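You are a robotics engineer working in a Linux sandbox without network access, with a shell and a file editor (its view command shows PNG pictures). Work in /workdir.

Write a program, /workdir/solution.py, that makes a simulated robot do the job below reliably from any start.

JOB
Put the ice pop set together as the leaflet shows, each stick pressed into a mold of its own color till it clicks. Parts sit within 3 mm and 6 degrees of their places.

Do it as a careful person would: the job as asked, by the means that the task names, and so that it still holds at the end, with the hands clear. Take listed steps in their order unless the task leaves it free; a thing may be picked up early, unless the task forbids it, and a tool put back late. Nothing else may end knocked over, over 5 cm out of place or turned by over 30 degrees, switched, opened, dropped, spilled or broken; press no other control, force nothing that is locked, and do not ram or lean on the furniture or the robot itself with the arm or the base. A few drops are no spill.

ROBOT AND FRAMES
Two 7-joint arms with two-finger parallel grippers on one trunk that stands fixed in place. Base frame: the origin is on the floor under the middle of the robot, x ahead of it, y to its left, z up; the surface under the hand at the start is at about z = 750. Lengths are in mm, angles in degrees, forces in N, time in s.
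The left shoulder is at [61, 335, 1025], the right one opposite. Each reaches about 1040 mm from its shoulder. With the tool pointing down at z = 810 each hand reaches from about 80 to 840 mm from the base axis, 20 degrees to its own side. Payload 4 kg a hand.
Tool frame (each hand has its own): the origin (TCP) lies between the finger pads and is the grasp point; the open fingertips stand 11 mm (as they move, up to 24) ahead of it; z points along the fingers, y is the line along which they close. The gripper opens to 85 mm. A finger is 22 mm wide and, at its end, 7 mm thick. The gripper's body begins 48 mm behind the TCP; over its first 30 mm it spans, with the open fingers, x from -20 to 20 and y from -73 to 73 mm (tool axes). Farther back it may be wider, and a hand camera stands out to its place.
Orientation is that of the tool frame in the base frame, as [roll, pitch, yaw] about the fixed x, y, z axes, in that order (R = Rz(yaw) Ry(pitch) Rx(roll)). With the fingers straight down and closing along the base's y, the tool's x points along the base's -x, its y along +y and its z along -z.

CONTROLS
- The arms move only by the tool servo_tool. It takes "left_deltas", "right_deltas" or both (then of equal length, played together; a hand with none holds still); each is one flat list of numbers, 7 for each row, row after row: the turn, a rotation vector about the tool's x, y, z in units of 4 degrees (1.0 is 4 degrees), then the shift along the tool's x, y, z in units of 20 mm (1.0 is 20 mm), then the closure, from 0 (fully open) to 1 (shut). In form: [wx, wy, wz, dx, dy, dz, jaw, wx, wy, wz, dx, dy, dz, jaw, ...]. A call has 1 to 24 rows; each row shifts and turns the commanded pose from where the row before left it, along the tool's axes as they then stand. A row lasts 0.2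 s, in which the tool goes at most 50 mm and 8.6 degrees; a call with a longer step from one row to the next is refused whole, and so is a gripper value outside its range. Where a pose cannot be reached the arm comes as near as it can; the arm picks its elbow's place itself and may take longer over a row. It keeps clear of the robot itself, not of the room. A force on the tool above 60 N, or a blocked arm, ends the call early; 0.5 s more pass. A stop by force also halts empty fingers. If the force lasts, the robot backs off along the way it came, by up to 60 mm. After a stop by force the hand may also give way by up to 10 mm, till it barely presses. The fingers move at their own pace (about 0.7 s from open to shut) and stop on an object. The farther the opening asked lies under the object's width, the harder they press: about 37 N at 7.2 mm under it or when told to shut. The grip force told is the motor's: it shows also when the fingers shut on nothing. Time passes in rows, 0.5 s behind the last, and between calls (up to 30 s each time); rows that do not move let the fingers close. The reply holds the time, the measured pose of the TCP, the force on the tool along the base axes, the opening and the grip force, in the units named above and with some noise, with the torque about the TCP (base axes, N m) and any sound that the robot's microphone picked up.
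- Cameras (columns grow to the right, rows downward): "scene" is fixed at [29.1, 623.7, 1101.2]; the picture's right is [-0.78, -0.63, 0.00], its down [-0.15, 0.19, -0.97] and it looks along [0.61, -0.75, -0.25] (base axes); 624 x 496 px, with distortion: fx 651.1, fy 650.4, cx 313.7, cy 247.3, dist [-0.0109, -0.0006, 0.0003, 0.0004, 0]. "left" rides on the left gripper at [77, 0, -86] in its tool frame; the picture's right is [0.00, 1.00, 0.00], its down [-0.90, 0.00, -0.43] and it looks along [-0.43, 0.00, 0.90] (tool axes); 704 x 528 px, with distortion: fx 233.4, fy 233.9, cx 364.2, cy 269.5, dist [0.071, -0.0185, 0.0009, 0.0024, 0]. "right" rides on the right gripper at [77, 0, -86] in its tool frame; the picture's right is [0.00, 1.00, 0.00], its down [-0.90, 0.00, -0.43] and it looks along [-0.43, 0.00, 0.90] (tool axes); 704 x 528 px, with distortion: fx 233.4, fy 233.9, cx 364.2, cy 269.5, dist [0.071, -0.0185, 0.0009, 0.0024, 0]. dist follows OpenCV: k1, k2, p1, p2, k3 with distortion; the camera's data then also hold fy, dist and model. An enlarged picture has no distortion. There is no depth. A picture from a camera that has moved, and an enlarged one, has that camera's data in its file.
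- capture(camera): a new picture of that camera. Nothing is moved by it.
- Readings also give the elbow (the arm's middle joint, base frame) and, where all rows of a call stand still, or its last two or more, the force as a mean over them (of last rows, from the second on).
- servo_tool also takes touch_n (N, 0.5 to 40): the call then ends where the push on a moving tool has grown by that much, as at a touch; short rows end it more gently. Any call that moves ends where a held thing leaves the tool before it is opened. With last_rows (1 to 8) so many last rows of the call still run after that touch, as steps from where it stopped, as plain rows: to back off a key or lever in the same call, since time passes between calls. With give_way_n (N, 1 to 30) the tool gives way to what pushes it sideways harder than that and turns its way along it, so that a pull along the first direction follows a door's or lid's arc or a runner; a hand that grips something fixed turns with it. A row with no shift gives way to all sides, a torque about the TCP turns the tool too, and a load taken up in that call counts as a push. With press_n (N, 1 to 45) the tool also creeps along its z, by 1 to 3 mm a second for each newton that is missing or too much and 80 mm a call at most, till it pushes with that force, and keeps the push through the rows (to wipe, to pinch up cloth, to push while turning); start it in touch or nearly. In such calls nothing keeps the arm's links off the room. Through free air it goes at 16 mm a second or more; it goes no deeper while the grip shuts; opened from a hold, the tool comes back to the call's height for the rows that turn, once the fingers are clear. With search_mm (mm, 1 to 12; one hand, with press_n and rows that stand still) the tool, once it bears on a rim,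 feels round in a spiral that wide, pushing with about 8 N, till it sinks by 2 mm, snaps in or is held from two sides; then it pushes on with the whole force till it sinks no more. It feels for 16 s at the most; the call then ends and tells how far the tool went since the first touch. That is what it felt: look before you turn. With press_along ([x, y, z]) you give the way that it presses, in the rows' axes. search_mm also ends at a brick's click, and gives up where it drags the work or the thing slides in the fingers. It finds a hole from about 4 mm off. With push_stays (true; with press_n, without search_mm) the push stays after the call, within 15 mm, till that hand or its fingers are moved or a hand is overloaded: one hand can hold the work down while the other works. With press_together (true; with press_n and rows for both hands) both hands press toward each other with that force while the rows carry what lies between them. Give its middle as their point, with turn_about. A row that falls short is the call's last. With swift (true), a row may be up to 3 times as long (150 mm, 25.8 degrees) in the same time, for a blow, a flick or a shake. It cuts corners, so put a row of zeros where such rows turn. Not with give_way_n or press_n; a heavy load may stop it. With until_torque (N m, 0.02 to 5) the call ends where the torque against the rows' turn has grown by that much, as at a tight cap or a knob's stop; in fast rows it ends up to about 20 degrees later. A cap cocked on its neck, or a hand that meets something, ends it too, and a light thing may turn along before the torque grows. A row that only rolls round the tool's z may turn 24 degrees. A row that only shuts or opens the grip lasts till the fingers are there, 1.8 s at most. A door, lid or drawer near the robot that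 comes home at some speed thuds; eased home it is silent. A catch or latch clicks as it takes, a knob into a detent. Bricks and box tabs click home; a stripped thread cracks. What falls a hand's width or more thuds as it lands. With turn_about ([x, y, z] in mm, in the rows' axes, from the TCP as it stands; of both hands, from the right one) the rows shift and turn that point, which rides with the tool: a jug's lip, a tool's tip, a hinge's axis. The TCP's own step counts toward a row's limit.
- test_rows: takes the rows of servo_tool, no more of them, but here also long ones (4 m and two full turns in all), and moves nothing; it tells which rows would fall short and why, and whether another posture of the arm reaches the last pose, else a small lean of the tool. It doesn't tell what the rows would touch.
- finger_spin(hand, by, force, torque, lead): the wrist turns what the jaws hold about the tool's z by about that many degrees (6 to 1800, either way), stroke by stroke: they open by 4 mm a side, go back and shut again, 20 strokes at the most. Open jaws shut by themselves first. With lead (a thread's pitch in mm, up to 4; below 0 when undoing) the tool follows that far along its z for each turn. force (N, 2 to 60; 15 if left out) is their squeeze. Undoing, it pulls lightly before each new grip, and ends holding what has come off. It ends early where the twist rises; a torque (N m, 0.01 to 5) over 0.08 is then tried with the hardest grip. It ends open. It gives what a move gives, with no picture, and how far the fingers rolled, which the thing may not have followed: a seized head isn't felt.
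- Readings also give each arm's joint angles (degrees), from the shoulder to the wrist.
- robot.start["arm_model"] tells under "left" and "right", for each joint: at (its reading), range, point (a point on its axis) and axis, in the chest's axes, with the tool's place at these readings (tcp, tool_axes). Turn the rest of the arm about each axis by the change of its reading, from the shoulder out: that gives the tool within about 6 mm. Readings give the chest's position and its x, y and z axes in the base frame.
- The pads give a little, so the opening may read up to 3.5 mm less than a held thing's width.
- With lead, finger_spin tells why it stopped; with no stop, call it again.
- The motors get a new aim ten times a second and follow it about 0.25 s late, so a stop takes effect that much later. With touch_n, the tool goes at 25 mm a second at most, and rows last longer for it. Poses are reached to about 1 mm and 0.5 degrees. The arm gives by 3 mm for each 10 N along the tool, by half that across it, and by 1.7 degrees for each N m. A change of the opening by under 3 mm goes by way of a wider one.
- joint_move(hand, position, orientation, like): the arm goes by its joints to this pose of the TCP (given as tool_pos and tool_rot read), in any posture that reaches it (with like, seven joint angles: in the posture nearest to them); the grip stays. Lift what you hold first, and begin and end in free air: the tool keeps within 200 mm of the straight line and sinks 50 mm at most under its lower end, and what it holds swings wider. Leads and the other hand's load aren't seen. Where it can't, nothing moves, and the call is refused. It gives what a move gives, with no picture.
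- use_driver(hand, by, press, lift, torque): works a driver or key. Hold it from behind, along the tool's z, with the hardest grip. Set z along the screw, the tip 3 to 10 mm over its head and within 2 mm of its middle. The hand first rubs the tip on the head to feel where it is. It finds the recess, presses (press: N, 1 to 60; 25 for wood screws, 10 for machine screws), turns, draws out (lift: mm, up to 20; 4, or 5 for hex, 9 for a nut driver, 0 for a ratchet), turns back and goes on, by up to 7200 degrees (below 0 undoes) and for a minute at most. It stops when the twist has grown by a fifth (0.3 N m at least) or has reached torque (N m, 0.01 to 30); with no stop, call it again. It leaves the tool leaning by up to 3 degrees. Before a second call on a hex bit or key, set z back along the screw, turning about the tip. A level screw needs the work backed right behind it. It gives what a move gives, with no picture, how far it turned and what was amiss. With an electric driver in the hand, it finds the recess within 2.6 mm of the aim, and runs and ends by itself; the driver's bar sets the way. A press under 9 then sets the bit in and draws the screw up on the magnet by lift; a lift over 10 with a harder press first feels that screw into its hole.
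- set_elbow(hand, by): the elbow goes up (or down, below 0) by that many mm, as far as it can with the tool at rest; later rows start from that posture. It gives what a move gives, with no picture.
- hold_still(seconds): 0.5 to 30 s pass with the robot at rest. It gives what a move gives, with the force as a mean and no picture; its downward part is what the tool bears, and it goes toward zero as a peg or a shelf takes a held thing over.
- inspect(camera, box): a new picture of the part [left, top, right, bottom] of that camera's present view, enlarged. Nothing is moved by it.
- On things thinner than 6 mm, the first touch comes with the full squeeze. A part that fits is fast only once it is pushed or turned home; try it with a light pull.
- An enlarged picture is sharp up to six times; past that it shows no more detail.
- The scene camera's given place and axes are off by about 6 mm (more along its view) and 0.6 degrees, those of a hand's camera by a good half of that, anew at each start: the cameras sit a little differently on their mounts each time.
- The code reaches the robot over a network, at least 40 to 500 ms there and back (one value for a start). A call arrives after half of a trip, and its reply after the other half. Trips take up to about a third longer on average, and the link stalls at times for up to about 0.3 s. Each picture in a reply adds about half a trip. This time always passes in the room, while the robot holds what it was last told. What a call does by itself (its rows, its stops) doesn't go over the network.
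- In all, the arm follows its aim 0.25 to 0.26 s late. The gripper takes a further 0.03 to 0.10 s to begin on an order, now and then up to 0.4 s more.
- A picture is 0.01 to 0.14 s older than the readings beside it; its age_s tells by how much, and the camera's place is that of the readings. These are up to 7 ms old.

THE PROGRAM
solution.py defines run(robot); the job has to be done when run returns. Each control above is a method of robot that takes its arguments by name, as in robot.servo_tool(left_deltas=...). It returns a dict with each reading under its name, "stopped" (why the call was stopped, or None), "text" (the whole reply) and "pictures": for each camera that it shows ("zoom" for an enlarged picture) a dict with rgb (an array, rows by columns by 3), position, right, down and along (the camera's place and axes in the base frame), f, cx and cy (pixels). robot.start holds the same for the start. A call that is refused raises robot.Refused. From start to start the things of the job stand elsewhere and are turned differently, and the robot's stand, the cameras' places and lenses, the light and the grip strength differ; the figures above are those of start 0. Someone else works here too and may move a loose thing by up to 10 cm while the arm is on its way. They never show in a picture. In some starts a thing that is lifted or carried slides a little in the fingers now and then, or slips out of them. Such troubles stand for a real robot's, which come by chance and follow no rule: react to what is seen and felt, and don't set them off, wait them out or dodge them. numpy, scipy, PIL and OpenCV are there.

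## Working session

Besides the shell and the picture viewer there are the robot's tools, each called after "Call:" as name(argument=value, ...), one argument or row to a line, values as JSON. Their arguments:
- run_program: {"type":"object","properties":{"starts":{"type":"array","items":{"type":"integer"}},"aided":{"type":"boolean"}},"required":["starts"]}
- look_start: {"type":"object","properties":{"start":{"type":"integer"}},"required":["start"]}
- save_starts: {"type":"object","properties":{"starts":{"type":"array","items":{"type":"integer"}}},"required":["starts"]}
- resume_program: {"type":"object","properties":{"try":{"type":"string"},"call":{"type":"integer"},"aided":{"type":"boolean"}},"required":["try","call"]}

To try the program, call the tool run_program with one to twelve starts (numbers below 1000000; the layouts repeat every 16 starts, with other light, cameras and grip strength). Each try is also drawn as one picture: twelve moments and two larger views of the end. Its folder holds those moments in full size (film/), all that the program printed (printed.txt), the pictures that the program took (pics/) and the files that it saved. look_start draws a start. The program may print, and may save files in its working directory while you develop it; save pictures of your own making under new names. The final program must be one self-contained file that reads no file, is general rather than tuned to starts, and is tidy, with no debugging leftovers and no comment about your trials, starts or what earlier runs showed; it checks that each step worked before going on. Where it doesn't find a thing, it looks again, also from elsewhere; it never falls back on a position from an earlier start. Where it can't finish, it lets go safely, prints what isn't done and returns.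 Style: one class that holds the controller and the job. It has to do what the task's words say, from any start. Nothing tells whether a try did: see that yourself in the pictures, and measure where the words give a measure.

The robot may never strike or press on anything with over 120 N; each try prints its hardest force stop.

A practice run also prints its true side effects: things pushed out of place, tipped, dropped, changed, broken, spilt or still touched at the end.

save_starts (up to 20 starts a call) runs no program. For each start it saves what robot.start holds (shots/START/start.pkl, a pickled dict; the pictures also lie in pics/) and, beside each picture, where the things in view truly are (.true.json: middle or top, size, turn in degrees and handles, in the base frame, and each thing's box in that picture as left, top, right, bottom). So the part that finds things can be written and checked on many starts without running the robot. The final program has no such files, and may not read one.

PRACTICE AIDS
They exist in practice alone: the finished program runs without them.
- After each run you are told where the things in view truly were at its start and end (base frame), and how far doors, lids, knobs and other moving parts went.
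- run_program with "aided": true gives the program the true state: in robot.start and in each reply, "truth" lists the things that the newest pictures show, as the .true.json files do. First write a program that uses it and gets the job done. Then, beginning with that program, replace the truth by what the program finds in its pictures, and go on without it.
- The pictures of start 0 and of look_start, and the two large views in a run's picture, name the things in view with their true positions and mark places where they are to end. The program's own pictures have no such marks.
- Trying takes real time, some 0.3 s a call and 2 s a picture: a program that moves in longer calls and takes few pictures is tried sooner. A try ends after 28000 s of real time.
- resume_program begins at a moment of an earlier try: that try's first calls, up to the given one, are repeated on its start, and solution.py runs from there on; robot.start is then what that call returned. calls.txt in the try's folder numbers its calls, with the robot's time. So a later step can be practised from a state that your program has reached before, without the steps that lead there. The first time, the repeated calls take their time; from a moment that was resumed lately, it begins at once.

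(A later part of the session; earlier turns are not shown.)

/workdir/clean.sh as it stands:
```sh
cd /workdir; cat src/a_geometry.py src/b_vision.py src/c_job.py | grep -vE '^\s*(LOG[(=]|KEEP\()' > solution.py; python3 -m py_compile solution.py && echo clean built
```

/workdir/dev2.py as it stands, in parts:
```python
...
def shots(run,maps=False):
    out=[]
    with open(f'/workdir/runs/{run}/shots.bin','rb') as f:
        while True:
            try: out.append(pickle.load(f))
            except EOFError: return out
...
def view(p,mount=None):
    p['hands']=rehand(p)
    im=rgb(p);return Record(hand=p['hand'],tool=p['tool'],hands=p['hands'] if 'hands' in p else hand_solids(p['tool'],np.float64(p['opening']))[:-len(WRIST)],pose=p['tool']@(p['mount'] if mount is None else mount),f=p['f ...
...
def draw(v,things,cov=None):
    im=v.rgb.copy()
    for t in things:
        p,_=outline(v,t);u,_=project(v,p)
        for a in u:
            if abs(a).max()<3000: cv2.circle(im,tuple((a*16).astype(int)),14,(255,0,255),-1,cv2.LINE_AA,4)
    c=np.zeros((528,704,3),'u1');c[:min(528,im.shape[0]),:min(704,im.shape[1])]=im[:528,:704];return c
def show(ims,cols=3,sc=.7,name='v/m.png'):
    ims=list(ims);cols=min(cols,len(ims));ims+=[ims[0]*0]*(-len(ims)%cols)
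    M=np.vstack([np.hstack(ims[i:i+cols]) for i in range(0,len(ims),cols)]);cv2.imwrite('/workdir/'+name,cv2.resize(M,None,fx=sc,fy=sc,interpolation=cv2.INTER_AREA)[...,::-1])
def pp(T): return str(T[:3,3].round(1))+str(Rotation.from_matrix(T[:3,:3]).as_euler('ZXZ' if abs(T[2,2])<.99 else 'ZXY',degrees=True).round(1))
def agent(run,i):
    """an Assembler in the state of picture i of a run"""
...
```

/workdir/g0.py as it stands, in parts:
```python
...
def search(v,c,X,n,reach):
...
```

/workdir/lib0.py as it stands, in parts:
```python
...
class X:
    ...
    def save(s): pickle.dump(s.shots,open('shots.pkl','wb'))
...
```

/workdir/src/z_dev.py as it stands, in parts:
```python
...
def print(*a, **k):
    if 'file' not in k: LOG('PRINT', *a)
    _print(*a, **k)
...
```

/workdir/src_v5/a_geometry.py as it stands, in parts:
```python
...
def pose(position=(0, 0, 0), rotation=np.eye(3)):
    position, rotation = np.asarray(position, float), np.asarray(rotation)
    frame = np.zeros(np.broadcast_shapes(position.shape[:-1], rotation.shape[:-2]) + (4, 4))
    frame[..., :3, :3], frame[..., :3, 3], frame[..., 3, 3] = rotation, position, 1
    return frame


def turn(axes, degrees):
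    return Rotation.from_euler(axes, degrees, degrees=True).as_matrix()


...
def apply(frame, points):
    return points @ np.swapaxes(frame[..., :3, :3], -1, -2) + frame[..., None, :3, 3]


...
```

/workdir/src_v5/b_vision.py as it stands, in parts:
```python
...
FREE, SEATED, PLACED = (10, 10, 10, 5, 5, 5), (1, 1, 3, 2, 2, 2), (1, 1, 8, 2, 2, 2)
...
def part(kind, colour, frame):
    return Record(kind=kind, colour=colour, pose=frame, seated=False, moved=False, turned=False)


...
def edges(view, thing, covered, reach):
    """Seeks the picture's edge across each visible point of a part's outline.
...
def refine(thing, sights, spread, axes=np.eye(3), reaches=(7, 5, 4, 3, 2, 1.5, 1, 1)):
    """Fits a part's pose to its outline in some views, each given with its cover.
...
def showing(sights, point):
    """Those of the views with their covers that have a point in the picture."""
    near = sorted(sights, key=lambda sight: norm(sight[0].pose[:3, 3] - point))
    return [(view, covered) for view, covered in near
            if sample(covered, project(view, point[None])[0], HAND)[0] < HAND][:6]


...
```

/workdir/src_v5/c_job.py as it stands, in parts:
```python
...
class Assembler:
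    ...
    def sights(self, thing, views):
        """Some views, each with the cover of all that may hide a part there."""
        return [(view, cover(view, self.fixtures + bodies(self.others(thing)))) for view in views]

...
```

Call:
run_program(
  starts=[57,58,59,60,61,62,63,64,65,66],
  aided=true,
)

```text
start 57: the program ran to its end; ended at 1292 s after 659 calls; force stops 0; side effects: none; picture: runs/023_start57/film.png
truly, at the start (base frame, mm): blue stand leg middle [743.0, 105.0, 804.0], turned -90.0 degrees; blue stand leg middle [743.0, -245.0, 804.0], turned -90.0 degrees; white rack plate middle [748.0, -70.0, 776.0], turned -90.0 degrees; red ice pop mold middle [692.0, 296.0, 805.0], turned 104.0 degrees; yellow ice pop mold middle [531.0, 403.0, 763.0], turned 42.0 degrees; green ice pop mold middle [476.0, 244.0, 793.0], turned 117.0 degrees; green ice pop mold middle [717.0, 225.0, 805.0], turned 33.0 degrees; red ice pop mold middle [762.0, 151.0, 805.0], turned -103.0 degrees; yellow ice pop mold middle [623.0, 130.0, 805.0], turned -90.0 degrees; red ice pop stick middle [704.0, -411.0, 779.0], turned 127.0 degrees; yellow ice pop stick middle [678.0, -255.0, 779.0], turned -128.0 degrees; green ice pop stick middle [676.0, -327.0, 779.0], turned -163.0 degrees; green ice pop stick middle [505.0, -276.0, 780.0], turned -56.0 degrees; red ice pop stick middle [511.0, -416.0, 779.0], turned -32.0 degrees; yellow ice pop stick middle [579.0, -311.0, 795.0], turned -85.0 degrees; ice pop stand foot middle [588.0, -70.0, 775.0], turned -90.0 degrees
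truly, at the end (base frame, mm): blue stand leg middle [588.0, 38.0, 810.0], turned -90.0 degrees; blue stand leg middle [588.0, -178.0, 810.0], turned -90.0 degrees; white rack plate middle [589.0, -70.0, 852.0], turned -90.0 degrees; red ice pop mold middle [556.0, -71.0, 817.0], turned -89.0 degrees; yellow ice pop mold middle [620.0, -71.0, 817.0], turned -88.0 degrees; green ice pop mold middle [620.0, -135.0, 817.0], turned -87.0 degrees; green ice pop mold middle [556.0, -6.0, 817.0], turned -90.0 degrees; red ice pop mold middle [620.0, -5.0, 817.0], turned -90.0 degrees; yellow ice pop mold middle [556.0, -135.0, 817.0], turned 91.0 degrees; red ice pop stick middle [620.0, -5.0, 858.0], turned -90.0 degrees; yellow ice pop stick middle [556.0, -135.0, 858.0], turned 90.0 degrees; green ice pop stick middle [556.0, -7.0, 858.0], turned 90.0 degrees; green ice pop stick middle [620.0, -135.0, 858.0], turned 90.0 degrees; red ice pop stick middle [556.0, -71.0, 858.0], turned -90.0 degrees; yellow ice pop stick middle [620.0, -70.0, 858.0], turned -88.0 degrees; tray divider middle [438.0, 691.0, 788.0], turned -90.0 degrees
the blue leg slipped out; looking again
the white plate slipped out; looking again
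the yellow mold slipped out; looking again
the yellow mold slipped out; looking again
the red stick slipped out; looking again
The set is put together.

start 58: the program ran to its end; ended at 1781 s after 834 calls; force stops 0; side effects: none; picture: runs/023_start58/film.png
truly, at the start (base frame, mm): blue stand leg middle [743.0, 205.0, 804.0], turned -90.0 degrees; blue stand leg middle [743.0, -145.0, 804.0], turned -90.0 degrees; white rack plate middle [748.0, 30.0, 776.0], turned -90.0 degrees; red ice pop mold middle [458.0, 44.0, 793.0], turned 169.0 degrees; yellow ice pop mold middle [748.0, 281.0, 805.0], turned 68.0 degrees; green ice pop mold middle [480.0, 379.0, 793.0], turned -109.0 degrees; green ice pop mold middle [670.0, 273.0, 805.0], turned 82.0 degrees; red ice pop mold middle [558.0, 436.0, 805.0], turned 94.0 degrees; yellow ice pop mold middle [441.0, 235.0, 763.0], turned 102.0 degrees; red ice pop stick middle [399.0, -355.0, 767.0], turned -62.0 degrees; yellow ice pop stick middle [565.0, -351.0, 779.0], turned -115.0 degrees; green ice pop stick middle [367.0, -205.0, 767.0], turned -100.0 degrees; green ice pop stick middle [751.0, -215.0, 779.0], turned 105.0 degrees; red ice pop stick middle [671.0, -384.0, 779.0], turned 159.0 degrees; yellow ice pop stick middle [406.0, -70.0, 767.0], turned 38.0 degrees; ice pop stand foot middle [588.0, 30.0, 775.0], turned -90.0 degrees
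truly, at the end (base frame, mm): blue stand leg middle [589.0, -78.0, 810.0], turned -90.0 degrees; blue stand leg middle [588.0, 138.0, 810.0], turned -90.0 degrees; white rack plate middle [588.0, 30.0, 852.0], turned -90.0 degrees; red ice pop mold middle [556.0, 31.0, 817.0], turned -89.0 degrees; yellow ice pop mold middle [621.0, 30.0, 817.0], turned 90.0 degrees; green ice pop mold middle [555.0, 95.0, 817.0], turned 89.0 degrees; green ice pop mold middle [620.0, -33.0, 817.0], turned 89.0 degrees; red ice pop mold middle [619.0, 95.0, 817.0], turned -90.0 degrees; yellow ice pop mold middle [557.0, -33.0, 817.0], turned 93.0 degrees; red ice pop stick middle [556.0, 31.0, 858.0], turned 92.0 degrees; yellow ice pop stick middle [556.0, -32.0, 858.0], turned -93.0 degrees; green ice pop stick middle [620.0, -33.0, 858.0], turned 88.0 degrees; green ice pop stick middle [555.0, 95.0, 858.0], turned 90.0 degrees; red ice pop stick middle [619.0, 96.0, 858.0], turned 90.0 degrees; yellow ice pop stick middle [620.0, 31.0, 858.0], turned -92.0 degrees
the blue leg slipped out; looking again
the blue leg slipped out; looking again
the red mold slipped out; looking again
the green mold slipped out; looking again
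the yellow mold slipped out; looking again
the yellow stick slipped out; looking again
the yellow stick slipped out; looking again
The set is put together.

start 59: the program ran to its end; ended at 2212 s after 985 calls; force stops 0; side effects: none; picture: runs/023_start59/film.png
truly, at the start (base frame, mm): blue stand leg middle [693.0, 255.0, 804.0], turned -90.0 degrees; blue stand leg middle [693.0, -95.0, 804.0], turned -90.0 degrees; white rack plate middle [698.0, 80.0, 776.0], turned -90.0 degrees; red ice pop mold middle [410.0, 428.0, 793.0], turned -157.0 degrees; yellow ice pop mold middle [744.0, 329.0, 805.0], turned 132.0 degrees; green ice pop mold middle [555.0, 520.0, 793.0], turned -18.0 degrees; green ice pop mold middle [647.0, 419.0, 805.0], turned -28.0 degrees; red ice pop mold middle [367.0, 147.0, 763.0], turned 96.0 degrees; yellow ice pop mold middle [629.0, 306.0, 805.0], turned 70.0 degrees; red ice pop stick middle [564.0, -356.0, 767.0], turned 7.0 degrees; yellow ice pop stick middle [541.0, -214.0, 779.0], turned 171.0 degrees; green ice pop stick middle [496.0, -355.0, 770.0], turned 53.0 degrees; green ice pop stick middle [402.0, -209.0, 767.0], turned -170.0 degrees; red ice pop stick middle [486.0, -101.0, 812.0], turned 25.0 degrees; yellow ice pop stick middle [716.0, -240.0, 779.0], turned 108.0 degrees; ice pop stand foot middle [538.0, 80.0, 775.0], turned -90.0 degrees
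truly, at the end (base frame, mm): blue stand leg middle [538.0, -28.0, 810.0], turned 90.0 degrees; blue stand leg middle [538.0, 188.0, 810.0], turned -90.0 degrees; white rack plate middle [539.0, 80.0, 852.0], turned -90.0 degrees; red ice pop mold middle [571.0, 145.0, 817.0], turned 90.0 degrees; yellow ice pop mold middle [506.0, 16.0, 817.0], turned 92.0 degrees; green ice pop mold middle [572.0, 17.0, 817.0], turned 89.0 degrees; green ice pop mold middle [506.0, 145.0, 817.0], turned 89.0 degrees; red ice pop mold middle [507.0, 80.0, 817.0], turned -91.0 degrees; yellow ice pop mold middle [571.0, 80.0, 817.0], turned 90.0 degrees; red ice pop stick middle [507.0, 80.0, 858.0], turned 89.0 degrees; yellow ice pop stick middle [506.0, 16.0, 858.0], turned 90.0 degrees; green ice pop stick middle [506.0, 145.0, 858.0], turned 90.0 degrees; green ice pop stick middle [571.0, 16.0, 858.0], turned 90.0 degrees; red ice pop stick middle [571.0, 146.0, 858.0], turned -91.0 degrees; yellow ice pop stick middle [570.0, 80.0, 858.0], turned 90.0 degrees
the blue leg slipped out; looking again
the blue leg slipped out; looking again
the right hand missed the blue leg; looking again
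the blue leg slipped out; looking again
the right hand missed the blue leg; looking again
the blue leg slipped out; looking again
the red mold slipped out; looking again
the green mold slipped out; looking again
the red mold slipped out; looking again
the green stick slipped out; looking again
the yellow stick slipped out; looking again
The set is put together.

start 60: the program ran to its end; ended at 882 s after 382 calls; force stops 0; side effects: none; picture: runs/023_start60/film.png
truly, at the start (base frame, mm): blue stand leg middle [693.0, 255.0, 804.0], turned -90.0 degrees; blue stand leg middle [693.0, -95.0, 804.0], turned -90.0 degrees; white rack plate middle [698.0, 80.0, 776.0], turned -90.0 degrees; red ice pop mold middle [736.0, 330.0, 805.0], turned 77.0 degrees; yellow ice pop mold middle [414.0, 236.0, 793.0], turned 131.0 degrees; green ice pop mold middle [395.0, 123.0, 763.0], turned 75.0 degrees; green ice pop mold middle [404.0, 426.0, 763.0], turned -144.0 degrees; red ice pop mold middle [510.0, 547.0, 763.0], turned 34.0 degrees; yellow ice pop mold middle [633.0, 434.0, 805.0], turned 91.0 degrees; red ice pop stick middle [656.0, -211.0, 779.0], turned -49.0 degrees; yellow ice pop stick middle [404.0, -86.0, 767.0], turned -4.0 degrees; green ice pop stick middle [440.0, -388.0, 767.0], turned -58.0 degrees; green ice pop stick middle [451.0, -326.0, 779.0], turned -101.0 degrees; red ice pop stick middle [330.0, -259.0, 767.0], turned 95.0 degrees; yellow ice pop stick middle [511.0, -215.0, 811.0], turned 9.0 degrees; ice pop stand foot middle [538.0, 80.0, 775.0], turned -90.0 degrees
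truly, at the end (base frame, mm): blue stand leg middle [538.0, -28.0, 810.0], turned 90.0 degrees; blue stand leg middle [538.0, 188.0, 810.0], turned -90.0 degrees; white rack plate middle [607.0, 80.0, 813.0], turned -90.0 degrees; red ice pop mold middle [736.0, 330.0, 805.0], turned 77.0 degrees; yellow ice pop mold middle [414.0, 236.0, 793.0], turned 131.0 degrees; green ice pop mold middle [395.0, 123.0, 763.0], turned 75.0 degrees; green ice pop mold middle [404.0, 426.0, 763.0], turned -144.0 degrees; red ice pop mold middle [510.0, 547.0, 763.0], turned 34.0 degrees; yellow ice pop mold middle [633.0, 434.0, 805.0], turned 91.0 degrees; red ice pop stick middle [656.0, -211.0, 779.0], turned -49.0 degrees; yellow ice pop stick middle [404.0, -86.0, 767.0], turned -4.0 degrees; green ice pop stick middle [440.0, -388.0, 767.0], turned -58.0 degrees; green ice pop stick middle [451.0, -326.0, 779.0], turned -101.0 degrees; red ice pop stick middle [330.0, -259.0, 767.0], turned 95.0 degrees; yellow ice pop stick middle [512.0, -215.0, 811.0], turned 9.0 degrees
the white plate slipped out; looking again
the white plate slipped out; looking again
Not done: white plate, yellow mold, red mold, red mold, green mold, green mold, yellow mold, red stick, yellow stick, green stick, green stick, red stick, yellow stick

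start 61: the program ran to its end; ended at 1853 s after 992 calls; force stops 0; side effects: none; picture: runs/023_start61/film.png
truly, at the start (base frame, mm): blue stand leg middle [693.0, 55.0, 804.0], turned -90.0 degrees; blue stand leg middle [693.0, -295.0, 804.0], turned -90.0 degrees; white rack plate middle [698.0, -120.0, 776.0], turned -90.0 degrees; red ice pop mold middle [520.0, 320.0, 793.0], turned -53.0 degrees; yellow ice pop mold middle [416.0, 46.0, 793.0], turned 142.0 degrees; green ice pop mold middle [404.0, -178.0, 793.0], turned -171.0 degrees; green ice pop mold middle [669.0, 183.0, 805.0], turned 158.0 degrees; red ice pop mold middle [636.0, 105.0, 805.0], turned 119.0 degrees; yellow ice pop mold middle [451.0, 233.0, 805.0], turned -89.0 degrees; red ice pop stick middle [637.0, -410.0, 779.0], turned -95.0 degrees; yellow ice pop stick middle [400.0, -299.0, 767.0], turned 158.0 degrees; green ice pop stick middle [562.0, -515.0, 779.0], turned 34.0 degrees; green ice pop stick middle [717.0, -395.0, 779.0], turned 18.0 degrees; red ice pop stick middle [464.0, -300.0, 779.0], turned 12.0 degrees; yellow ice pop stick middle [322.0, -99.0, 767.0], turned -77.0 degrees; ice pop stand foot middle [538.0, -120.0, 775.0], turned -90.0 degrees
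truly, at the end (base frame, mm): blue stand leg middle [538.0, -228.0, 810.0], turned 90.0 degrees; blue stand leg middle [538.0, -12.0, 810.0], turned -90.0 degrees; white rack plate middle [538.0, -119.0, 852.0], turned -90.0 degrees; red ice pop mold middle [507.0, -119.0, 817.0], turned -91.0 degrees; yellow ice pop mold middle [570.0, -119.0, 817.0], turned 89.0 degrees; green ice pop mold middle [571.0, -183.0, 817.0], turned 90.0 degrees; green ice pop mold middle [505.0, -57.0, 817.0], turned 92.0 degrees; red ice pop mold middle [570.0, -56.0, 817.0], turned -90.0 degrees; yellow ice pop mold middle [506.0, -183.0, 817.0], turned -89.0 degrees; red ice pop stick middle [570.0, -55.0, 858.0], turned 91.0 degrees; yellow ice pop stick middle [506.0, -183.0, 858.0], turned 90.0 degrees; green ice pop stick middle [505.0, -56.0, 858.0], turned -90.0 degrees; green ice pop stick middle [570.0, -183.0, 858.0], turned 89.0 degrees; red ice pop stick middle [507.0, -118.0, 858.0], turned 90.0 degrees; yellow ice pop stick middle [570.0, -120.0, 858.0], turned 90.0 degrees; tray divider middle [388.0, 641.0, 788.0], turned -90.0 degrees
the blue leg slipped out; looking again
the blue leg slipped out; looking again
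the blue leg slipped out; looking again
the left hand missed the blue leg; looking again
the left hand missed the blue leg; looking again
the blue leg slipped out; looking again
the blue leg slipped out; looking again
the right hand missed the blue leg; looking again
the white plate slipped out; looking again
the green stick slipped out; looking again
the green stick slipped out; looking again
the red stick slipped out; looking again
The set is put together.

start 62: the program ran to its end; ended at 1090 s after 474 calls; force stops 0; side effects: none; picture: runs/023_start62/film.png
truly, at the start (base frame, mm): blue stand leg middle [743.0, 205.0, 804.0], turned -90.0 degrees; blue stand leg middle [743.0, -145.0, 804.0], turned -90.0 degrees; white rack plate middle [748.0, 30.0, 776.0], turned -90.0 degrees; red ice pop mold middle [623.0, 370.0, 805.0], turned 87.0 degrees; yellow ice pop mold middle [497.0, 272.0, 805.0], turned 112.0 degrees; green ice pop mold middle [684.0, 374.0, 805.0], turned 96.0 degrees; green ice pop mold middle [748.0, 292.0, 805.0], turned 77.0 degrees; red ice pop mold middle [547.0, 435.0, 805.0], turned 10.0 degrees; yellow ice pop mold middle [623.0, 230.0, 805.0], turned -90.0 degrees; red ice pop stick middle [594.0, -407.0, 768.0], turned 49.0 degrees; yellow ice pop stick middle [701.0, -206.0, 779.0], turned 111.0 degrees; green ice pop stick middle [508.0, -154.0, 779.0], turned -77.0 degrees; green ice pop stick middle [681.0, -360.0, 779.0], turned 135.0 degrees; red ice pop stick middle [590.0, -283.0, 779.0], turned 3.0 degrees; yellow ice pop stick middle [493.0, -249.0, 777.0], turned -70.0 degrees; ice pop stand foot middle [588.0, 30.0, 775.0], turned -90.0 degrees
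truly, at the end (base frame, mm): blue stand leg middle [588.0, -78.0, 810.0], turned -90.0 degrees; blue stand leg middle [588.0, 138.0, 810.0], turned -90.0 degrees; white rack plate middle [712.0, 30.0, 776.0], turned -90.0 degrees; red ice pop mold middle [623.0, 370.0, 805.0], turned 87.0 degrees; yellow ice pop mold middle [497.0, 272.0, 805.0], turned 112.0 degrees; green ice pop mold middle [684.0, 374.0, 805.0], turned 96.0 degrees; green ice pop mold middle [748.0, 292.0, 805.0], turned 77.0 degrees; red ice pop mold middle [547.0, 435.0, 805.0], turned 10.0 degrees; yellow ice pop mold middle [623.0, 230.0, 805.0], turned -90.0 degrees; red ice pop stick middle [594.0, -407.0, 768.0], turned 49.0 degrees; yellow ice pop stick middle [701.0, -206.0, 779.0], turned 111.0 degrees; green ice pop stick middle [508.0, -154.0, 779.0], turned -77.0 degrees; green ice pop stick middle [681.0, -360.0, 779.0], turned 135.0 degrees; red ice pop stick middle [590.0, -283.0, 779.0], turned 3.0 degrees; yellow ice pop stick middle [493.0, -249.0, 777.0], turned -70.0 degrees
the white plate slipped out; looking again
the white plate slipped out; looking again
the left hand missed the white plate; looking again
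the left hand missed the white plate; looking again
the right hand missed the white plate; looking again
the left hand missed the white plate; looking again
the right hand missed the white plate; looking again
the left hand missed the white plate; looking again
the right hand missed the white plate; looking again
the left hand missed the white plate; looking again
Not done: white plate, yellow mold, red mold, red mold, green mold, green mold, yellow mold, red stick, yellow stick, green stick, green stick, red stick, yellow stick

start 63: the program ran to its end; ended at 1219 s after 620 calls; force stops 0; side effects: none; picture: runs/023_start63/film.png
truly, at the start (base frame, mm): blue stand leg middle [743.0, 205.0, 804.0], turned -90.0 degrees; blue stand leg middle [743.0, -145.0, 804.0], turned -90.0 degrees; white rack plate middle [748.0, 30.0, 776.0], turned -90.0 degrees; red ice pop mold middle [698.0, 297.0, 805.0], turned -19.0 degrees; yellow ice pop mold middle [724.0, 360.0, 805.0], turned -146.0 degrees; green ice pop mold middle [791.0, 282.0, 805.0], turned -30.0 degrees; green ice pop mold middle [462.0, 302.0, 793.0], turned -10.0 degrees; red ice pop mold middle [525.0, 430.0, 805.0], turned 1.0 degrees; yellow ice pop mold middle [440.0, 195.0, 763.0], turned 66.0 degrees; red ice pop stick middle [738.0, -282.0, 779.0], turned 20.0 degrees; yellow ice pop stick middle [667.0, -442.0, 767.0], turned 81.0 degrees; green ice pop stick middle [472.0, -353.0, 768.0], turned -160.0 degrees; green ice pop stick middle [372.0, -218.0, 767.0], turned -63.0 degrees; red ice pop stick middle [664.0, -285.0, 779.0], turned 16.0 degrees; yellow ice pop stick middle [505.0, -29.0, 779.0], turned 49.0 degrees; ice pop stand foot middle [588.0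, 30.0, 775.0], turned -90.0 degrees
truly, at the end (base frame, mm): blue stand leg middle [588.0, 138.0, 810.0], turned -90.0 degrees; blue stand leg middle [589.0, -78.0, 810.0], turned -90.0 degrees; white rack plate middle [589.0, 30.0, 852.0], turned -90.0 degrees; red ice pop mold middle [621.0, 95.0, 817.0], turned -90.0 degrees; yellow ice pop mold middle [556.0, -35.0, 817.0], turned -90.0 degrees; green ice pop mold middle [621.0, -34.0, 817.0], turned -90.0 degrees; green ice pop mold middle [557.0, 94.0, 817.0], turned 91.0 degrees; red ice pop mold middle [556.0, 31.0, 817.0], turned 88.0 degrees; yellow ice pop mold middle [620.0, 30.0, 817.0], turned -90.0 degrees; red ice pop stick middle [556.0, 31.0, 858.0], turned 90.0 degrees; yellow ice pop stick middle [556.0, -34.0, 858.0], turned 90.0 degrees; green ice pop stick middle [557.0, 95.0, 858.0], turned 89.0 degrees; green ice pop stick middle [620.0, -35.0, 858.0], turned 91.0 degrees; red ice pop stick middle [620.0, 96.0, 858.0], turned 90.0 degrees; yellow ice pop stick middle [620.0, 30.0, 858.0], turned 92.0 degrees
the blue leg slipped out; looking again
the red mold slipped out; looking again
the yellow mold slipped out; looking again
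The set is put together.

start 64: the program ran to its end; ended at 1244 s after 606 calls; force stops 0; side effects: none; picture: runs/023_start64/film.png
truly, at the start (base frame, mm): blue stand leg middle [693.0, 55.0, 804.0], turned -90.0 degrees; blue stand leg middle [693.0, -295.0, 804.0], turned -90.0 degrees; white rack plate middle [698.0, -120.0, 776.0], turned -90.0 degrees; red ice pop mold middle [628.0, 247.0, 805.0], turned 63.0 degrees; yellow ice pop mold middle [694.0, 100.0, 805.0], turned -161.0 degrees; green ice pop mold middle [396.0, 115.0, 763.0], turned 78.0 degrees; green ice pop mold middle [704.0, 170.0, 805.0], turned 135.0 degrees; red ice pop mold middle [530.0, 294.0, 805.0], turned -165.0 degrees; yellow ice pop mold middle [629.0, 146.0, 805.0], turned 92.0 degrees; red ice pop stick middle [525.0, -292.0, 779.0], turned -171.0 degrees; yellow ice pop stick middle [636.0, -350.0, 779.0], turned -112.0 degrees; green ice pop stick middle [421.0, -326.0, 767.0], turned -134.0 degrees; green ice pop stick middle [414.0, -91.0, 766.0], turned -56.0 degrees; red ice pop stick middle [387.0, -159.0, 766.0], turned -14.0 degrees; yellow ice pop stick middle [410.0, -464.0, 767.0], turned 2.0 degrees; ice pop stand foot middle [538.0, -120.0, 775.0], turned -90.0 degrees
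truly, at the end (base frame, mm): blue stand leg middle [538.0, -228.0, 810.0], turned 90.0 degrees; blue stand leg middle [538.0, -12.0, 810.0], turned 90.0 degrees; white rack plate middle [640.0, -120.0, 777.0], turned -90.0 degrees; red ice pop mold middle [628.0, 247.0, 805.0], turned 63.0 degrees; yellow ice pop mold middle [694.0, 100.0, 805.0], turned -161.0 degrees; green ice pop mold middle [396.0, 115.0, 763.0], turned 78.0 degrees; green ice pop mold middle [704.0, 170.0, 805.0], turned 135.0 degrees; red ice pop mold middle [530.0, 294.0, 805.0], turned -165.0 degrees; yellow ice pop mold middle [629.0, 146.0, 805.0], turned 92.0 degrees; red ice pop stick middle [709.0, -450.0, 779.0], turned -167.0 degrees; yellow ice pop stick middle [636.0, -350.0, 779.0], turned -112.0 degrees; green ice pop stick middle [421.0, -326.0, 767.0], turned -134.0 degrees; green ice pop stick middle [414.0, -91.0, 766.0], turned -57.0 degrees; red ice pop stick middle [387.0, -159.0, 766.0], turned -14.0 degrees; yellow ice pop stick middle [410.0, -464.0, 767.0], turned 2.0 degrees; tray divider middle [388.0, 641.0, 788.0], turned -90.0 degrees
the blue leg slipped out; looking again
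the blue leg slipped out; looking again
the blue leg slipped out; looking again
the white plate slipped out; looking again
the white plate slipped out; looking again
the right hand missed the white plate; looking again
the left hand missed the white plate; looking again
the right hand missed the white plate; looking again
the left hand missed the white plate; looking again
the right hand missed the white plate; looking again
the left hand missed the white plate; looking again
the right hand missed the white plate; looking again
the left hand missed the white plate; looking again
Not done: white plate, yellow mold, red mold, red mold, green mold, green mold, yellow mold, red stick, yellow stick, green stick, green stick, red stick, yellow stick

start 65: the program ran to its end; ended at 790 s after 370 calls; force stops 0; side effects: none; picture: runs/023_start65/film.png
truly, at the start (base frame, mm): blue stand leg middle [693.0, 205.0, 804.0], turned -90.0 degrees; blue stand leg middle [693.0, -145.0, 804.0], turned -90.0 degrees; white rack plate middle [698.0, 30.0, 776.0], turned -90.0 degrees; red ice pop mold middle [679.0, 275.0, 805.0], turned 92.0 degrees; yellow ice pop mold middle [645.0, 416.0, 805.0], turned -36.0 degrees; green ice pop mold middle [406.0, 318.0, 793.0], turned -17.0 degrees; green ice pop mold middle [406.0, 204.0, 793.0], turned -121.0 degrees; red ice pop mold middle [422.0, 395.0, 793.0], turned 160.0 degrees; yellow ice pop mold middle [573.0, 415.0, 805.0], turned 164.0 degrees; red ice pop stick middle [547.0, -373.0, 779.0], turned 164.0 degrees; yellow ice pop stick middle [650.0, -290.0, 779.0], turned 167.0 degrees; green ice pop stick middle [503.0, -197.0, 812.0], turned 91.0 degrees; green ice pop stick middle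 [423.0, -72.0, 766.0], turned -68.0 degrees; red ice pop stick middle [444.0, -295.0, 776.0], turned 82.0 degrees; yellow ice pop stick middle [690.0, -228.0, 779.0], turned 22.0 degrees; ice pop stand foot middle [538.0, 30.0, 775.0], turned -90.0 degrees
truly, at the end (base frame, mm): blue stand leg middle [538.0, 138.0, 810.0], turned -90.0 degrees; blue stand leg middle [538.0, -78.0, 810.0], turned 90.0 degrees; white rack plate middle [611.0, 25.0, 812.0], turned -90.0 degrees; red ice pop mold middle [679.0, 275.0, 805.0], turned 92.0 degrees; yellow ice pop mold middle [645.0, 416.0, 805.0], turned -36.0 degrees; green ice pop mold middle [406.0, 318.0, 793.0], turned -17.0 degrees; green ice pop mold middle [406.0, 204.0, 793.0], turned -121.0 degrees; red ice pop mold middle [422.0, 395.0, 793.0], turned 160.0 degrees; yellow ice pop mold middle [573.0, 415.0, 805.0], turned 164.0 degrees; red ice pop stick middle [547.0, -373.0, 779.0], turned 164.0 degrees; yellow ice pop stick middle [650.0, -290.0, 779.0], turned 167.0 degrees; green ice pop stick middle [503.0, -197.0, 812.0], turned 90.0 degrees; green ice pop stick middle [423.0, -72.0, 766.0], turned -68.0 degrees; red ice pop stick middle [444.0, -295.0, 776.0], turned 82.0 degrees; yellow ice pop stick middle [690.0, -228.0, 779.0], turned 22.0 degrees
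the blue leg slipped out; looking again
the white plate slipped out; looking again
Not done: white plate, yellow mold, red mold, red mold, green mold, green mold, yellow mold, red stick, yellow stick, green stick, green stick, red stick, yellow stick

start 66: the program ran to its end; ended at 1583 s after 837 calls; force stops 0; side effects: none; picture: runs/023_start66/film.png
truly, at the start (base frame, mm): blue stand leg middle [743.0, 205.0, 804.0], turned -90.0 degrees; blue stand leg middle [743.0, -145.0, 804.0], turned -90.0 degrees; white rack plate middle [748.0, 30.0, 776.0], turned -90.0 degrees; red ice pop mold middle [679.0, 432.0, 805.0], turned 80.0 degrees; yellow ice pop mold middle [788.0, 281.0, 805.0], turned -91.0 degrees; green ice pop mold middle [710.0, 287.0, 805.0], turned 164.0 degrees; green ice pop mold middle [460.0, 363.0, 793.0], turned -131.0 degrees; red ice pop mold middle [519.0, 446.0, 805.0], turned -94.0 degrees; yellow ice pop mold middle [463.0, 178.0, 793.0], turned -112.0 degrees; red ice pop stick middle [511.0, -327.0, 779.0], turned 170.0 degrees; yellow ice pop stick middle [631.0, -365.0, 779.0], turned -58.0 degrees; green ice pop stick middle [593.0, -339.0, 779.0], turned -11.0 degrees; green ice pop stick middle [753.0, -190.0, 779.0], turned 108.0 degrees; red ice pop stick middle [709.0, -304.0, 779.0], turned -45.0 degrees; yellow ice pop stick middle [661.0, -299.0, 778.0], turned -146.0 degrees; ice pop stand foot middle [588.0, 30.0, 775.0], turned -90.0 degrees
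truly, at the end (base frame, mm): blue stand leg middle [588.0, -78.0, 810.0], turned -90.0 degrees; blue stand leg middle [588.0, 138.0, 810.0], turned -90.0 degrees; white rack plate middle [589.0, 30.0, 852.0], turned -90.0 degrees; red ice pop mold middle [558.0, 31.0, 817.0], turned 90.0 degrees; yellow ice pop mold middle [558.0, -34.0, 817.0], turned -90.0 degrees; green ice pop mold middle [621.0, -34.0, 817.0], turned 90.0 degrees; green ice pop mold middle [557.0, 95.0, 817.0], turned 90.0 degrees; red ice pop mold middle [622.0, 94.0, 817.0], turned 90.0 degrees; yellow ice pop mold middle [621.0, 30.0, 817.0], turned -90.0 degrees; red ice pop stick middle [621.0, 95.0, 858.0], turned 89.0 degrees; yellow ice pop stick middle [557.0, -33.0, 858.0], turned -89.0 degrees; green ice pop stick middle [557.0, 96.0, 858.0], turned 89.0 degrees; green ice pop stick middle [621.0, -34.0, 858.0], turned 90.0 degrees; red ice pop stick middle [558.0, 31.0, 858.0], turned 90.0 degrees; yellow ice pop stick middle [620.0, 30.0, 858.0], turned -91.0 degrees
the blue leg slipped out; looking again
the blue leg slipped out; looking again
the blue leg slipped out; looking again
the blue leg slipped out; looking again
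the right hand missed the blue leg; looking again
the right hand missed the blue leg; looking again
the blue leg slipped out; looking again
the red stick slipped out; looking again
The set is put together.
```

```bash
cd /workdir; sh clean.sh; for s in 60 65 62 64; do echo == $s; grep -E 'FORCED|PLAN white|PRINT|check white plate|survey|width' runs/023_start$s/log.txt | grep -A12 'FORCED DROP white' | cut -c1-150 | head -19; done; python3 - <<'EOF'
from PIL import Image
M=Image.new('RGB',(1040,800))
for k,s in enumerate((60,65,62,64)):
    import glob
    f=sorted(glob.glob(f'runs/023_start{s}/film/*.png'))[-1];im=Image.open(f);print(im.size)
    M.paste(im.resize((520,400)),(k%2*520,k//2*400))
M.save('v/m.png')
EOF
```

```text
clean built
== 60
249 #36 FORCED DROP white plate 0.04
253 #36 PRINT the white plate slipped out; looking again
312 #48 check white plate False 0.97 err [-0.4 -0.4 -1. ] tilt 0/0
312 #48 survey []
312 #48 PLAN white plate [692.6  79.6 775. ] left 10 24 0.8 [ 0.3  0.  -1. ] [537.4  80.4 851.5] True 312.4
334 #49 width 9.8 10
338 #49 FORCED DROP white plate 0.61
342 #49 PRINT the white plate slipped out; looking again
398 #61 check white plate False 0.26 at [531.7 349.4 795.4]
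451 #73 check white plate False 0.19 at [536.6 349.4 794.8]
514 #85 check white plate False 0.26 at [533.  347.1 793.5]
514 #85 survey [('plate', 'white')]
571 #97 check white plate False 0.2 at [532.5 350.1 792.4]
624 #109 check white plate False 0.23 at [534.7 349.  795.8]
688 #121 check white plate False 0.22 at [533.3 348.2 793.9]
688 #121 survey [('plate', 'white')]
752 #133 check white plate False 0.24 at [532.8 348.8 793. ]
803 #145 check white plate False 0.23 at [537.1 351.8 796.7]
864 #157 check white plate False 0.24 at [532.7 348.2 792.5]
== 65
281 #49 FORCED DROP white plate 0.59
286 #49 PRINT the white plate slipped out; looking again
338 #61 check white plate False 0.32 at [531.2 300.7 796.4]
387 #73 check white plate False 0.26 at [535.8 297.1 794.6]
443 #85 check white plate False 0.26 at [532.9 298.4 794.1]
443 #85 survey [('plate', 'white')]
503 #97 check white plate False 0.28 at [532.7 299.8 792.9]
553 #109 check white plate False 0.27 at [536.4 300.2 795.1]
612 #121 check white plate False 0.28 at [532.8 299.1 792.5]
612 #121 survey [('plate', 'white')]
664 #133 check white plate False 0.23 at [532.2 299.  795. ]
718 #145 check white plate False 0.06 at [536.7 300.7 775.6]
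777 #157 check white plate False 0.29 at [532.7 298.6 793.9]
== 62
231 #36 FORCED DROP white plate 0.0
234 #36 PRINT the white plate slipped out; looking again
298 #48 check white plate False 0.98 err [-0.8  0.1 -0.7] tilt 1/0
298 #48 survey []
298 #48 PLAN white plate [749.2  31.1 775.3] left 10 24 1.3 [ 0.5  0.  -0.9] [587.5  30.1 851.7] True 298.0
323 #49 width 10.2 10
327 #49 FORCED DROP white plate 0.79
333 #49 PRINT the white plate slipped out; looking again
404 #61 check white plate False 0.26 at [681.9  20.4 850.3]
460 #73 check white plate False 0.93 at [719.7  29.7 796.6]
460 #73 survey []
460 #73 PLAN white plate [719.7  29.7 796.6] left 56 70 2.3 [ 0.   0.5 -0.9] [587.   31.  852.3] True 459.8
476 #74 width 0.0 56
477 #74 PRINT the left hand missed the white plate; looking again
551 #86 check white plate False 0.97 at [719.6  29.5 796.6]
551 #86 survey []
551 #86 PLAN white plate [719.6  29.5 796.6] left 56 70 2.9 [ 0.   0.5 -0.9] [587.8  30.1 851.9] True 550.7
569 #87 width 0.0 56
571 #87 PRINT the left hand missed the white plate; looking again
== 64
531 #81 FORCED DROP white plate 0.07
534 #81 PRINT the white plate slipped out; looking again
587 #93 check white plate False 0.98 err [-0.6  0.5 -0.2] tilt 0/0
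587 #93 survey []
587 #93 PLAN white plate [ 688.4 -119.5  775.8] right 10 24 0.4 [-0.3  0.  -1. ] [ 537.3 -119.7  852.2] True 586.6
607 #94 width 10.3 10
610 #94 FORCED DROP white plate 0.88
615 #94 PRINT the white plate slipped out; looking again
669 #106 check white plate False 0.23 at [532.3 149.  794. ]
720 #118 check white plate False 0.93 at [ 657.  -119.8  794.9]
720 #118 survey []
720 #118 PLAN white plate [ 657.  -119.8  794.9] right 56 70 2.2 [ 0.   0.3 -1. ] [ 536.6 -119.3  851.9] True 719.7
735 #119 width 0.0 56
737 #119 PRINT the right hand missed the white plate; looking again
794 #131 check white plate False 0.22 at [ 651.  -119.7  797.7]
794 #131 check white plate False 0.99 at [ 634.3 -119.8  797.1]
794 #131 survey []
794 #131 PLAN white plate [ 634.3 -119.8  797.1] left 10 24 1.5 [ 0.5  0.  -0.9] [ 538.  -119.9  852.2] True 793.5
808 #132 width 0.0 10
(640, 400)
(640, 400)
(640, 400)
(640, 400)
```

View /workdir/v/m.png

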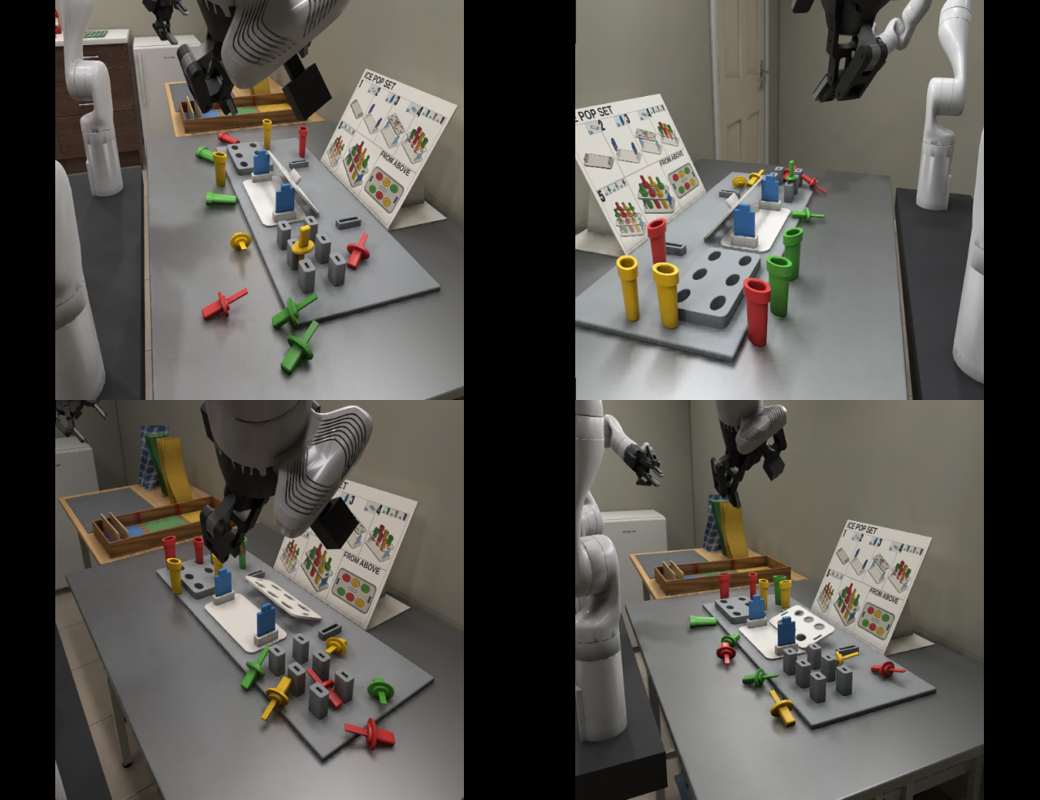

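```bash
cd /workdir && python3 - <<'EOF'
import glob,re,collections
slips=collections.Counter();carry=collections.Counter();where=collections.Counter()
for f in sorted(glob.glob('runs/0*/log.txt')):
    L=open(f).read().split('\n');forced=False;last=''
    for l in L:
        m=re.search(r'PLAN (\w+) (\w+)',l)
        if m: carry[m[2]]+=1;forced=False;last='plan'
        if 'FORCED DROP' in l: forced=True
        m=re.search(r'PRINT the \w+ (\w+) slipped',l)
        if m and not forced:
            slips[m[1]]+=1;where[m[1],last]+=1
        for k in ('width','draw in','travel','in hand'):
            if f' {k} ' in l: last=k
print(slips,carry,where)
EOF
grep -h -B3 -A6 'white plate slipped' runs/01[0-3]*/log.txt runs/016*/log.txt runs/02[02]*/log.txt | cut -c1-160 | head -30; grep -h -A8 'FORCED DROP white' runs/015*/log.txt runs/023_start{57,61}/log.txt | grep -E 'FORCED' | tr '\n' ';'; ls -la runs/023_start6{0,2,4,5}/shots.bin
```

```text
Counter({'stick': 29, 'leg': 11, 'mold': 8, 'plate': 3}) Counter({'stick': 549, 'mold': 391, 'leg': 281, 'plate': 84}) Counter({('stick', 'travel'): 14, ('stick', 'width'): 13, ('leg', 'travel'): 6, ('mold', 'width'): 5, ('leg', 'width'): 4, ('plate', 'width'): 3, ('mold', 'travel'): 3, ('leg', 'in hand'): 1, ('stick', 'in hand'): 1, ('stick', 'draw in'): 1})
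304 #36 down -0.3 [-0.   0.1  0.1  0.5  0.2  0.2]
305 #36 width 10.1 10
307 #36   > servo_tool ['stopped in row 5 (left hand): the held thing left the tool; the commanded pose is now the measured one']
309 #36 PRINT the white plate slipped out; looking again
312 #36 travel left 1 [ 24.  56.  29.  44. 141. -82.  88.] [ 33.   8.   0. 103.   3.  56. 145.] 2.8
322 #37 travel left 1 [ 28.   8.  -6. 103.   4.  56. 145.] [  7.  46.   0.  51. -19.  89.  83.] 1.3
327 #38 travel left 1 [  7.  46.  -0.  51. -19.  89.  83.] [ -6.  46.   0.  50. -13.  94.  96.] 0.4
330 #39 travel left 1 [ -6.  46.   1.  50. -14.  94.  96.] [ -7.  -2.   0. 117. -15.  52. 149.] 1.4
335 #40 travel left 1 [ -9.  -2.  -2. 117. -15.  52. 150.] [-37.  15.  36. 123. -50.  68. 150.] 1.4
339 #41 travel left 1 [-39.  13.  33. 124. -49.  67. 149.] [-20.  30.  18.  86. -32.  69.  93.] 1.3
--
267 #36 before grasp 0.99 [-0.   0.   0.1  0.3 -0.2  0. ] err [-0.4 -0.4 -0.8] tilt 0/0
272 #36 down -0.1 [-0.3  0.2 -0.1  0.2 -0.1  0.1]
273 #36 width 10.1 10
277 #36 PRINT the white plate slipped out; looking again
280 #36 travel left 1 [ 12.  65.   6.  29. -35.  81. -96.] [  66.   20.    0.  110.   46.   56. -145.] 2.0
285 #37 travel left 1 [  66.   20.    1.  110.   46.   56. -145.] [ 33.  39. -15.  67.  32.  73. -99.] 1.1
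289 #38 travel left 1 [ 35.  40. -12.  66.  30.  73. -98.] [  13.   34.    0.   70.    7.   71. -106.] 0.5
293 #39 travel left 1 [  13.   34.   -1.   70.    7.   71. -106.] [ -65.  -23.  -90.  121.    4.   41. -125.] 3.0
299 #40 travel left 1 [ -70.  -21.  -94.  119.    7.   41. -126.] [ -62.   13.  -38.  102.   -8.   60. -153.] 1.7
303 #41 travel left 1 [ -60.   14.  -36.  101.   -8.   60. -152.] [ -16.   36.  -15.   65.   10.   78. -133.] 1.0
281 #49 FORCED DROP white plate 1.0;-rw-r--r-- 1 agent agent  77501831 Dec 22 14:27 runs/023_start60/shots.bin
-rw-r--r-- 1 agent agent  78783728 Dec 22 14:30 runs/023_start62/shots.bin
-rw-r--r-- 1 agent agent 106013228 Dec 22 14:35 runs/023_start64/shots.bin
-rw-r--r-- 1 agent agent  77219352 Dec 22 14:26 runs/023_start65/shots.bin
```

```bash
cd /workdir && cat > t26.py <<'EOF'
from dev2 import *
def find_leaning(sights, foot):
    plates=[part('plate','white',foot @ pose(rotation=turn('z', side)) @ pose((x, 25 + 76 / np.tan(np.radians(tilt)), -13), turn('xz', (-tilt, yaw))) @ pose((0, -57, 14)))
        for side, tilt, x, yaw in product((0, 180), range(44, 75, 7), range(-60, 61, 12), (-7, 0, 7))]
    sc=[]
    for p in plates:
        near=[s for s in showing(sights,p.pose[:3,3]) if apply(inv(p.pose),s[0].pose[None,:3,3])[0,2]>60][:3]
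        o=np.concatenate([edges(v,p,c,5)[2] for v,c in near]+[[np.nan]*8])
        sc.append((np.mean(abs(o)<4),p,near))
    sc.sort(key=lambda s:-s[0])
    for s,p,near in sc[:8]:
        b=pp(p.pose);f=refine(p,near,FREE);f2=refine(p,showing(sights,p.pose[:3,3]),FREE)
        print(round(s,2),len(near),b,'->',pp(p.pose),round(f,2),round(f2,2))
    return sc[0][1]
ims=[]
for run,i in (('023_start60',49),('023_start65',49)):
    S=shots(run);V=[view(p) for p in S[i:i+12]];a=agent(run,i+11);del S
    a.parts=[t for t in a.parts if t.kind!='plate']
    t0=time.time();p=find_leaning(a.sights(part('plate','white',pose()),V),a.parts[0].pose);print(time.time()-t0)
    ims+=[draw(v,[p]) for v,c in showing(a.sights(p,V),p.pose[:3,3])[:3]]
show(ims,3,.6)
EOF
python3 t26.py
```

```text
0.42 3 [610.2  80.3 811.7][  89.9   43.6 -180. ] -> [606.   79.5 813. ][  90.    45.6 -179.7] 0.8 0.75
0.38 3 [610.4  72.1 811.7][  82.9   43.6 -179.9] -> [606.   79.5 813. ][  90.    45.6 -179.7] 0.8 0.74
0.37 3 [599.5  77.3 815. ][ 97.   50.6 180. ] -> [606.   79.5 813. ][  90.    45.6 -179.7] 0.81 0.74
0.36 3 [610.4  76.5 811.7][ 97.   43.6 180. ] -> [606.   79.5 813. ][  90.    45.6 -179.7] 0.8 0.74
0.36 3 [599.3  80.3 815. ][  89.9   50.6 -180. ] -> [606.   79.5 813. ][  90.    45.6 -179.7] 0.8 0.74
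0.35 3 [599.5  83.4 815. ][  82.9   50.6 -179.9] -> [604.8  79.2 810.9][  88.2   45.4 -178.5] 0.23 0.5
0.35 3 [599.5  71.4 815. ][  82.9   50.6 -179.9] -> [606.   79.5 813. ][  90.    45.6 -179.7] 0.26 0.74
0.34 3 [599.5  89.3 815. ][ 97.   50.6 180. ] -> [606.   79.5 813. ][  90.    45.6 -179.7] 0.8 0.74
1.7709546089172363
0.76 2 [610.3  29.8 811.9][  90.    43.5 -180. ] -> [610.7  25.2 812. ][  90.1   42.7 -180. ] 0.91 0.72
0.64 2 [610.3  17.8 811.9][  90.    43.5 -180. ] -> [610.7  25.2 812. ][  90.1   42.7 -180. ] 0.91 0.72
0.6 2 [610.3  89.8 811.9][  90.    43.5 -180. ] -> [609.   88.7 809.7][  89.6   40.4 -178.7] 0.55 0.43
0.5 2 [610.3  41.8 811.9][  90.    43.5 -180. ] -> [608.8  33.  810. ][  89.9   40.3 -179.8] 0.37 0.45
0.49 2 [610.3   5.8 811.9][  90.    43.5 -180. ] -> [608.9   7.3 810.1][  89.9   40.2 -179.7] 0.37 0.42
0.44 3 [610.3 -30.2 811.9][  90.    43.5 -180. ] -> [610.1 -38.4 809. ][ 91.4  41.2 178.4] 0.49 0.37
0.44 2 [610.3  77.8 811.9][  90.    43.5 -180. ] -> [609.   88.6 809.7][  89.6   40.4 -178.6] 0.37 0.43
0.44 2 [610.3  53.8 811.9][  90.    43.5 -180. ] -> [608.8  51.  810. ][  90.    40.3 -179.9] 0.36 0.39
1.4992589950561523
```

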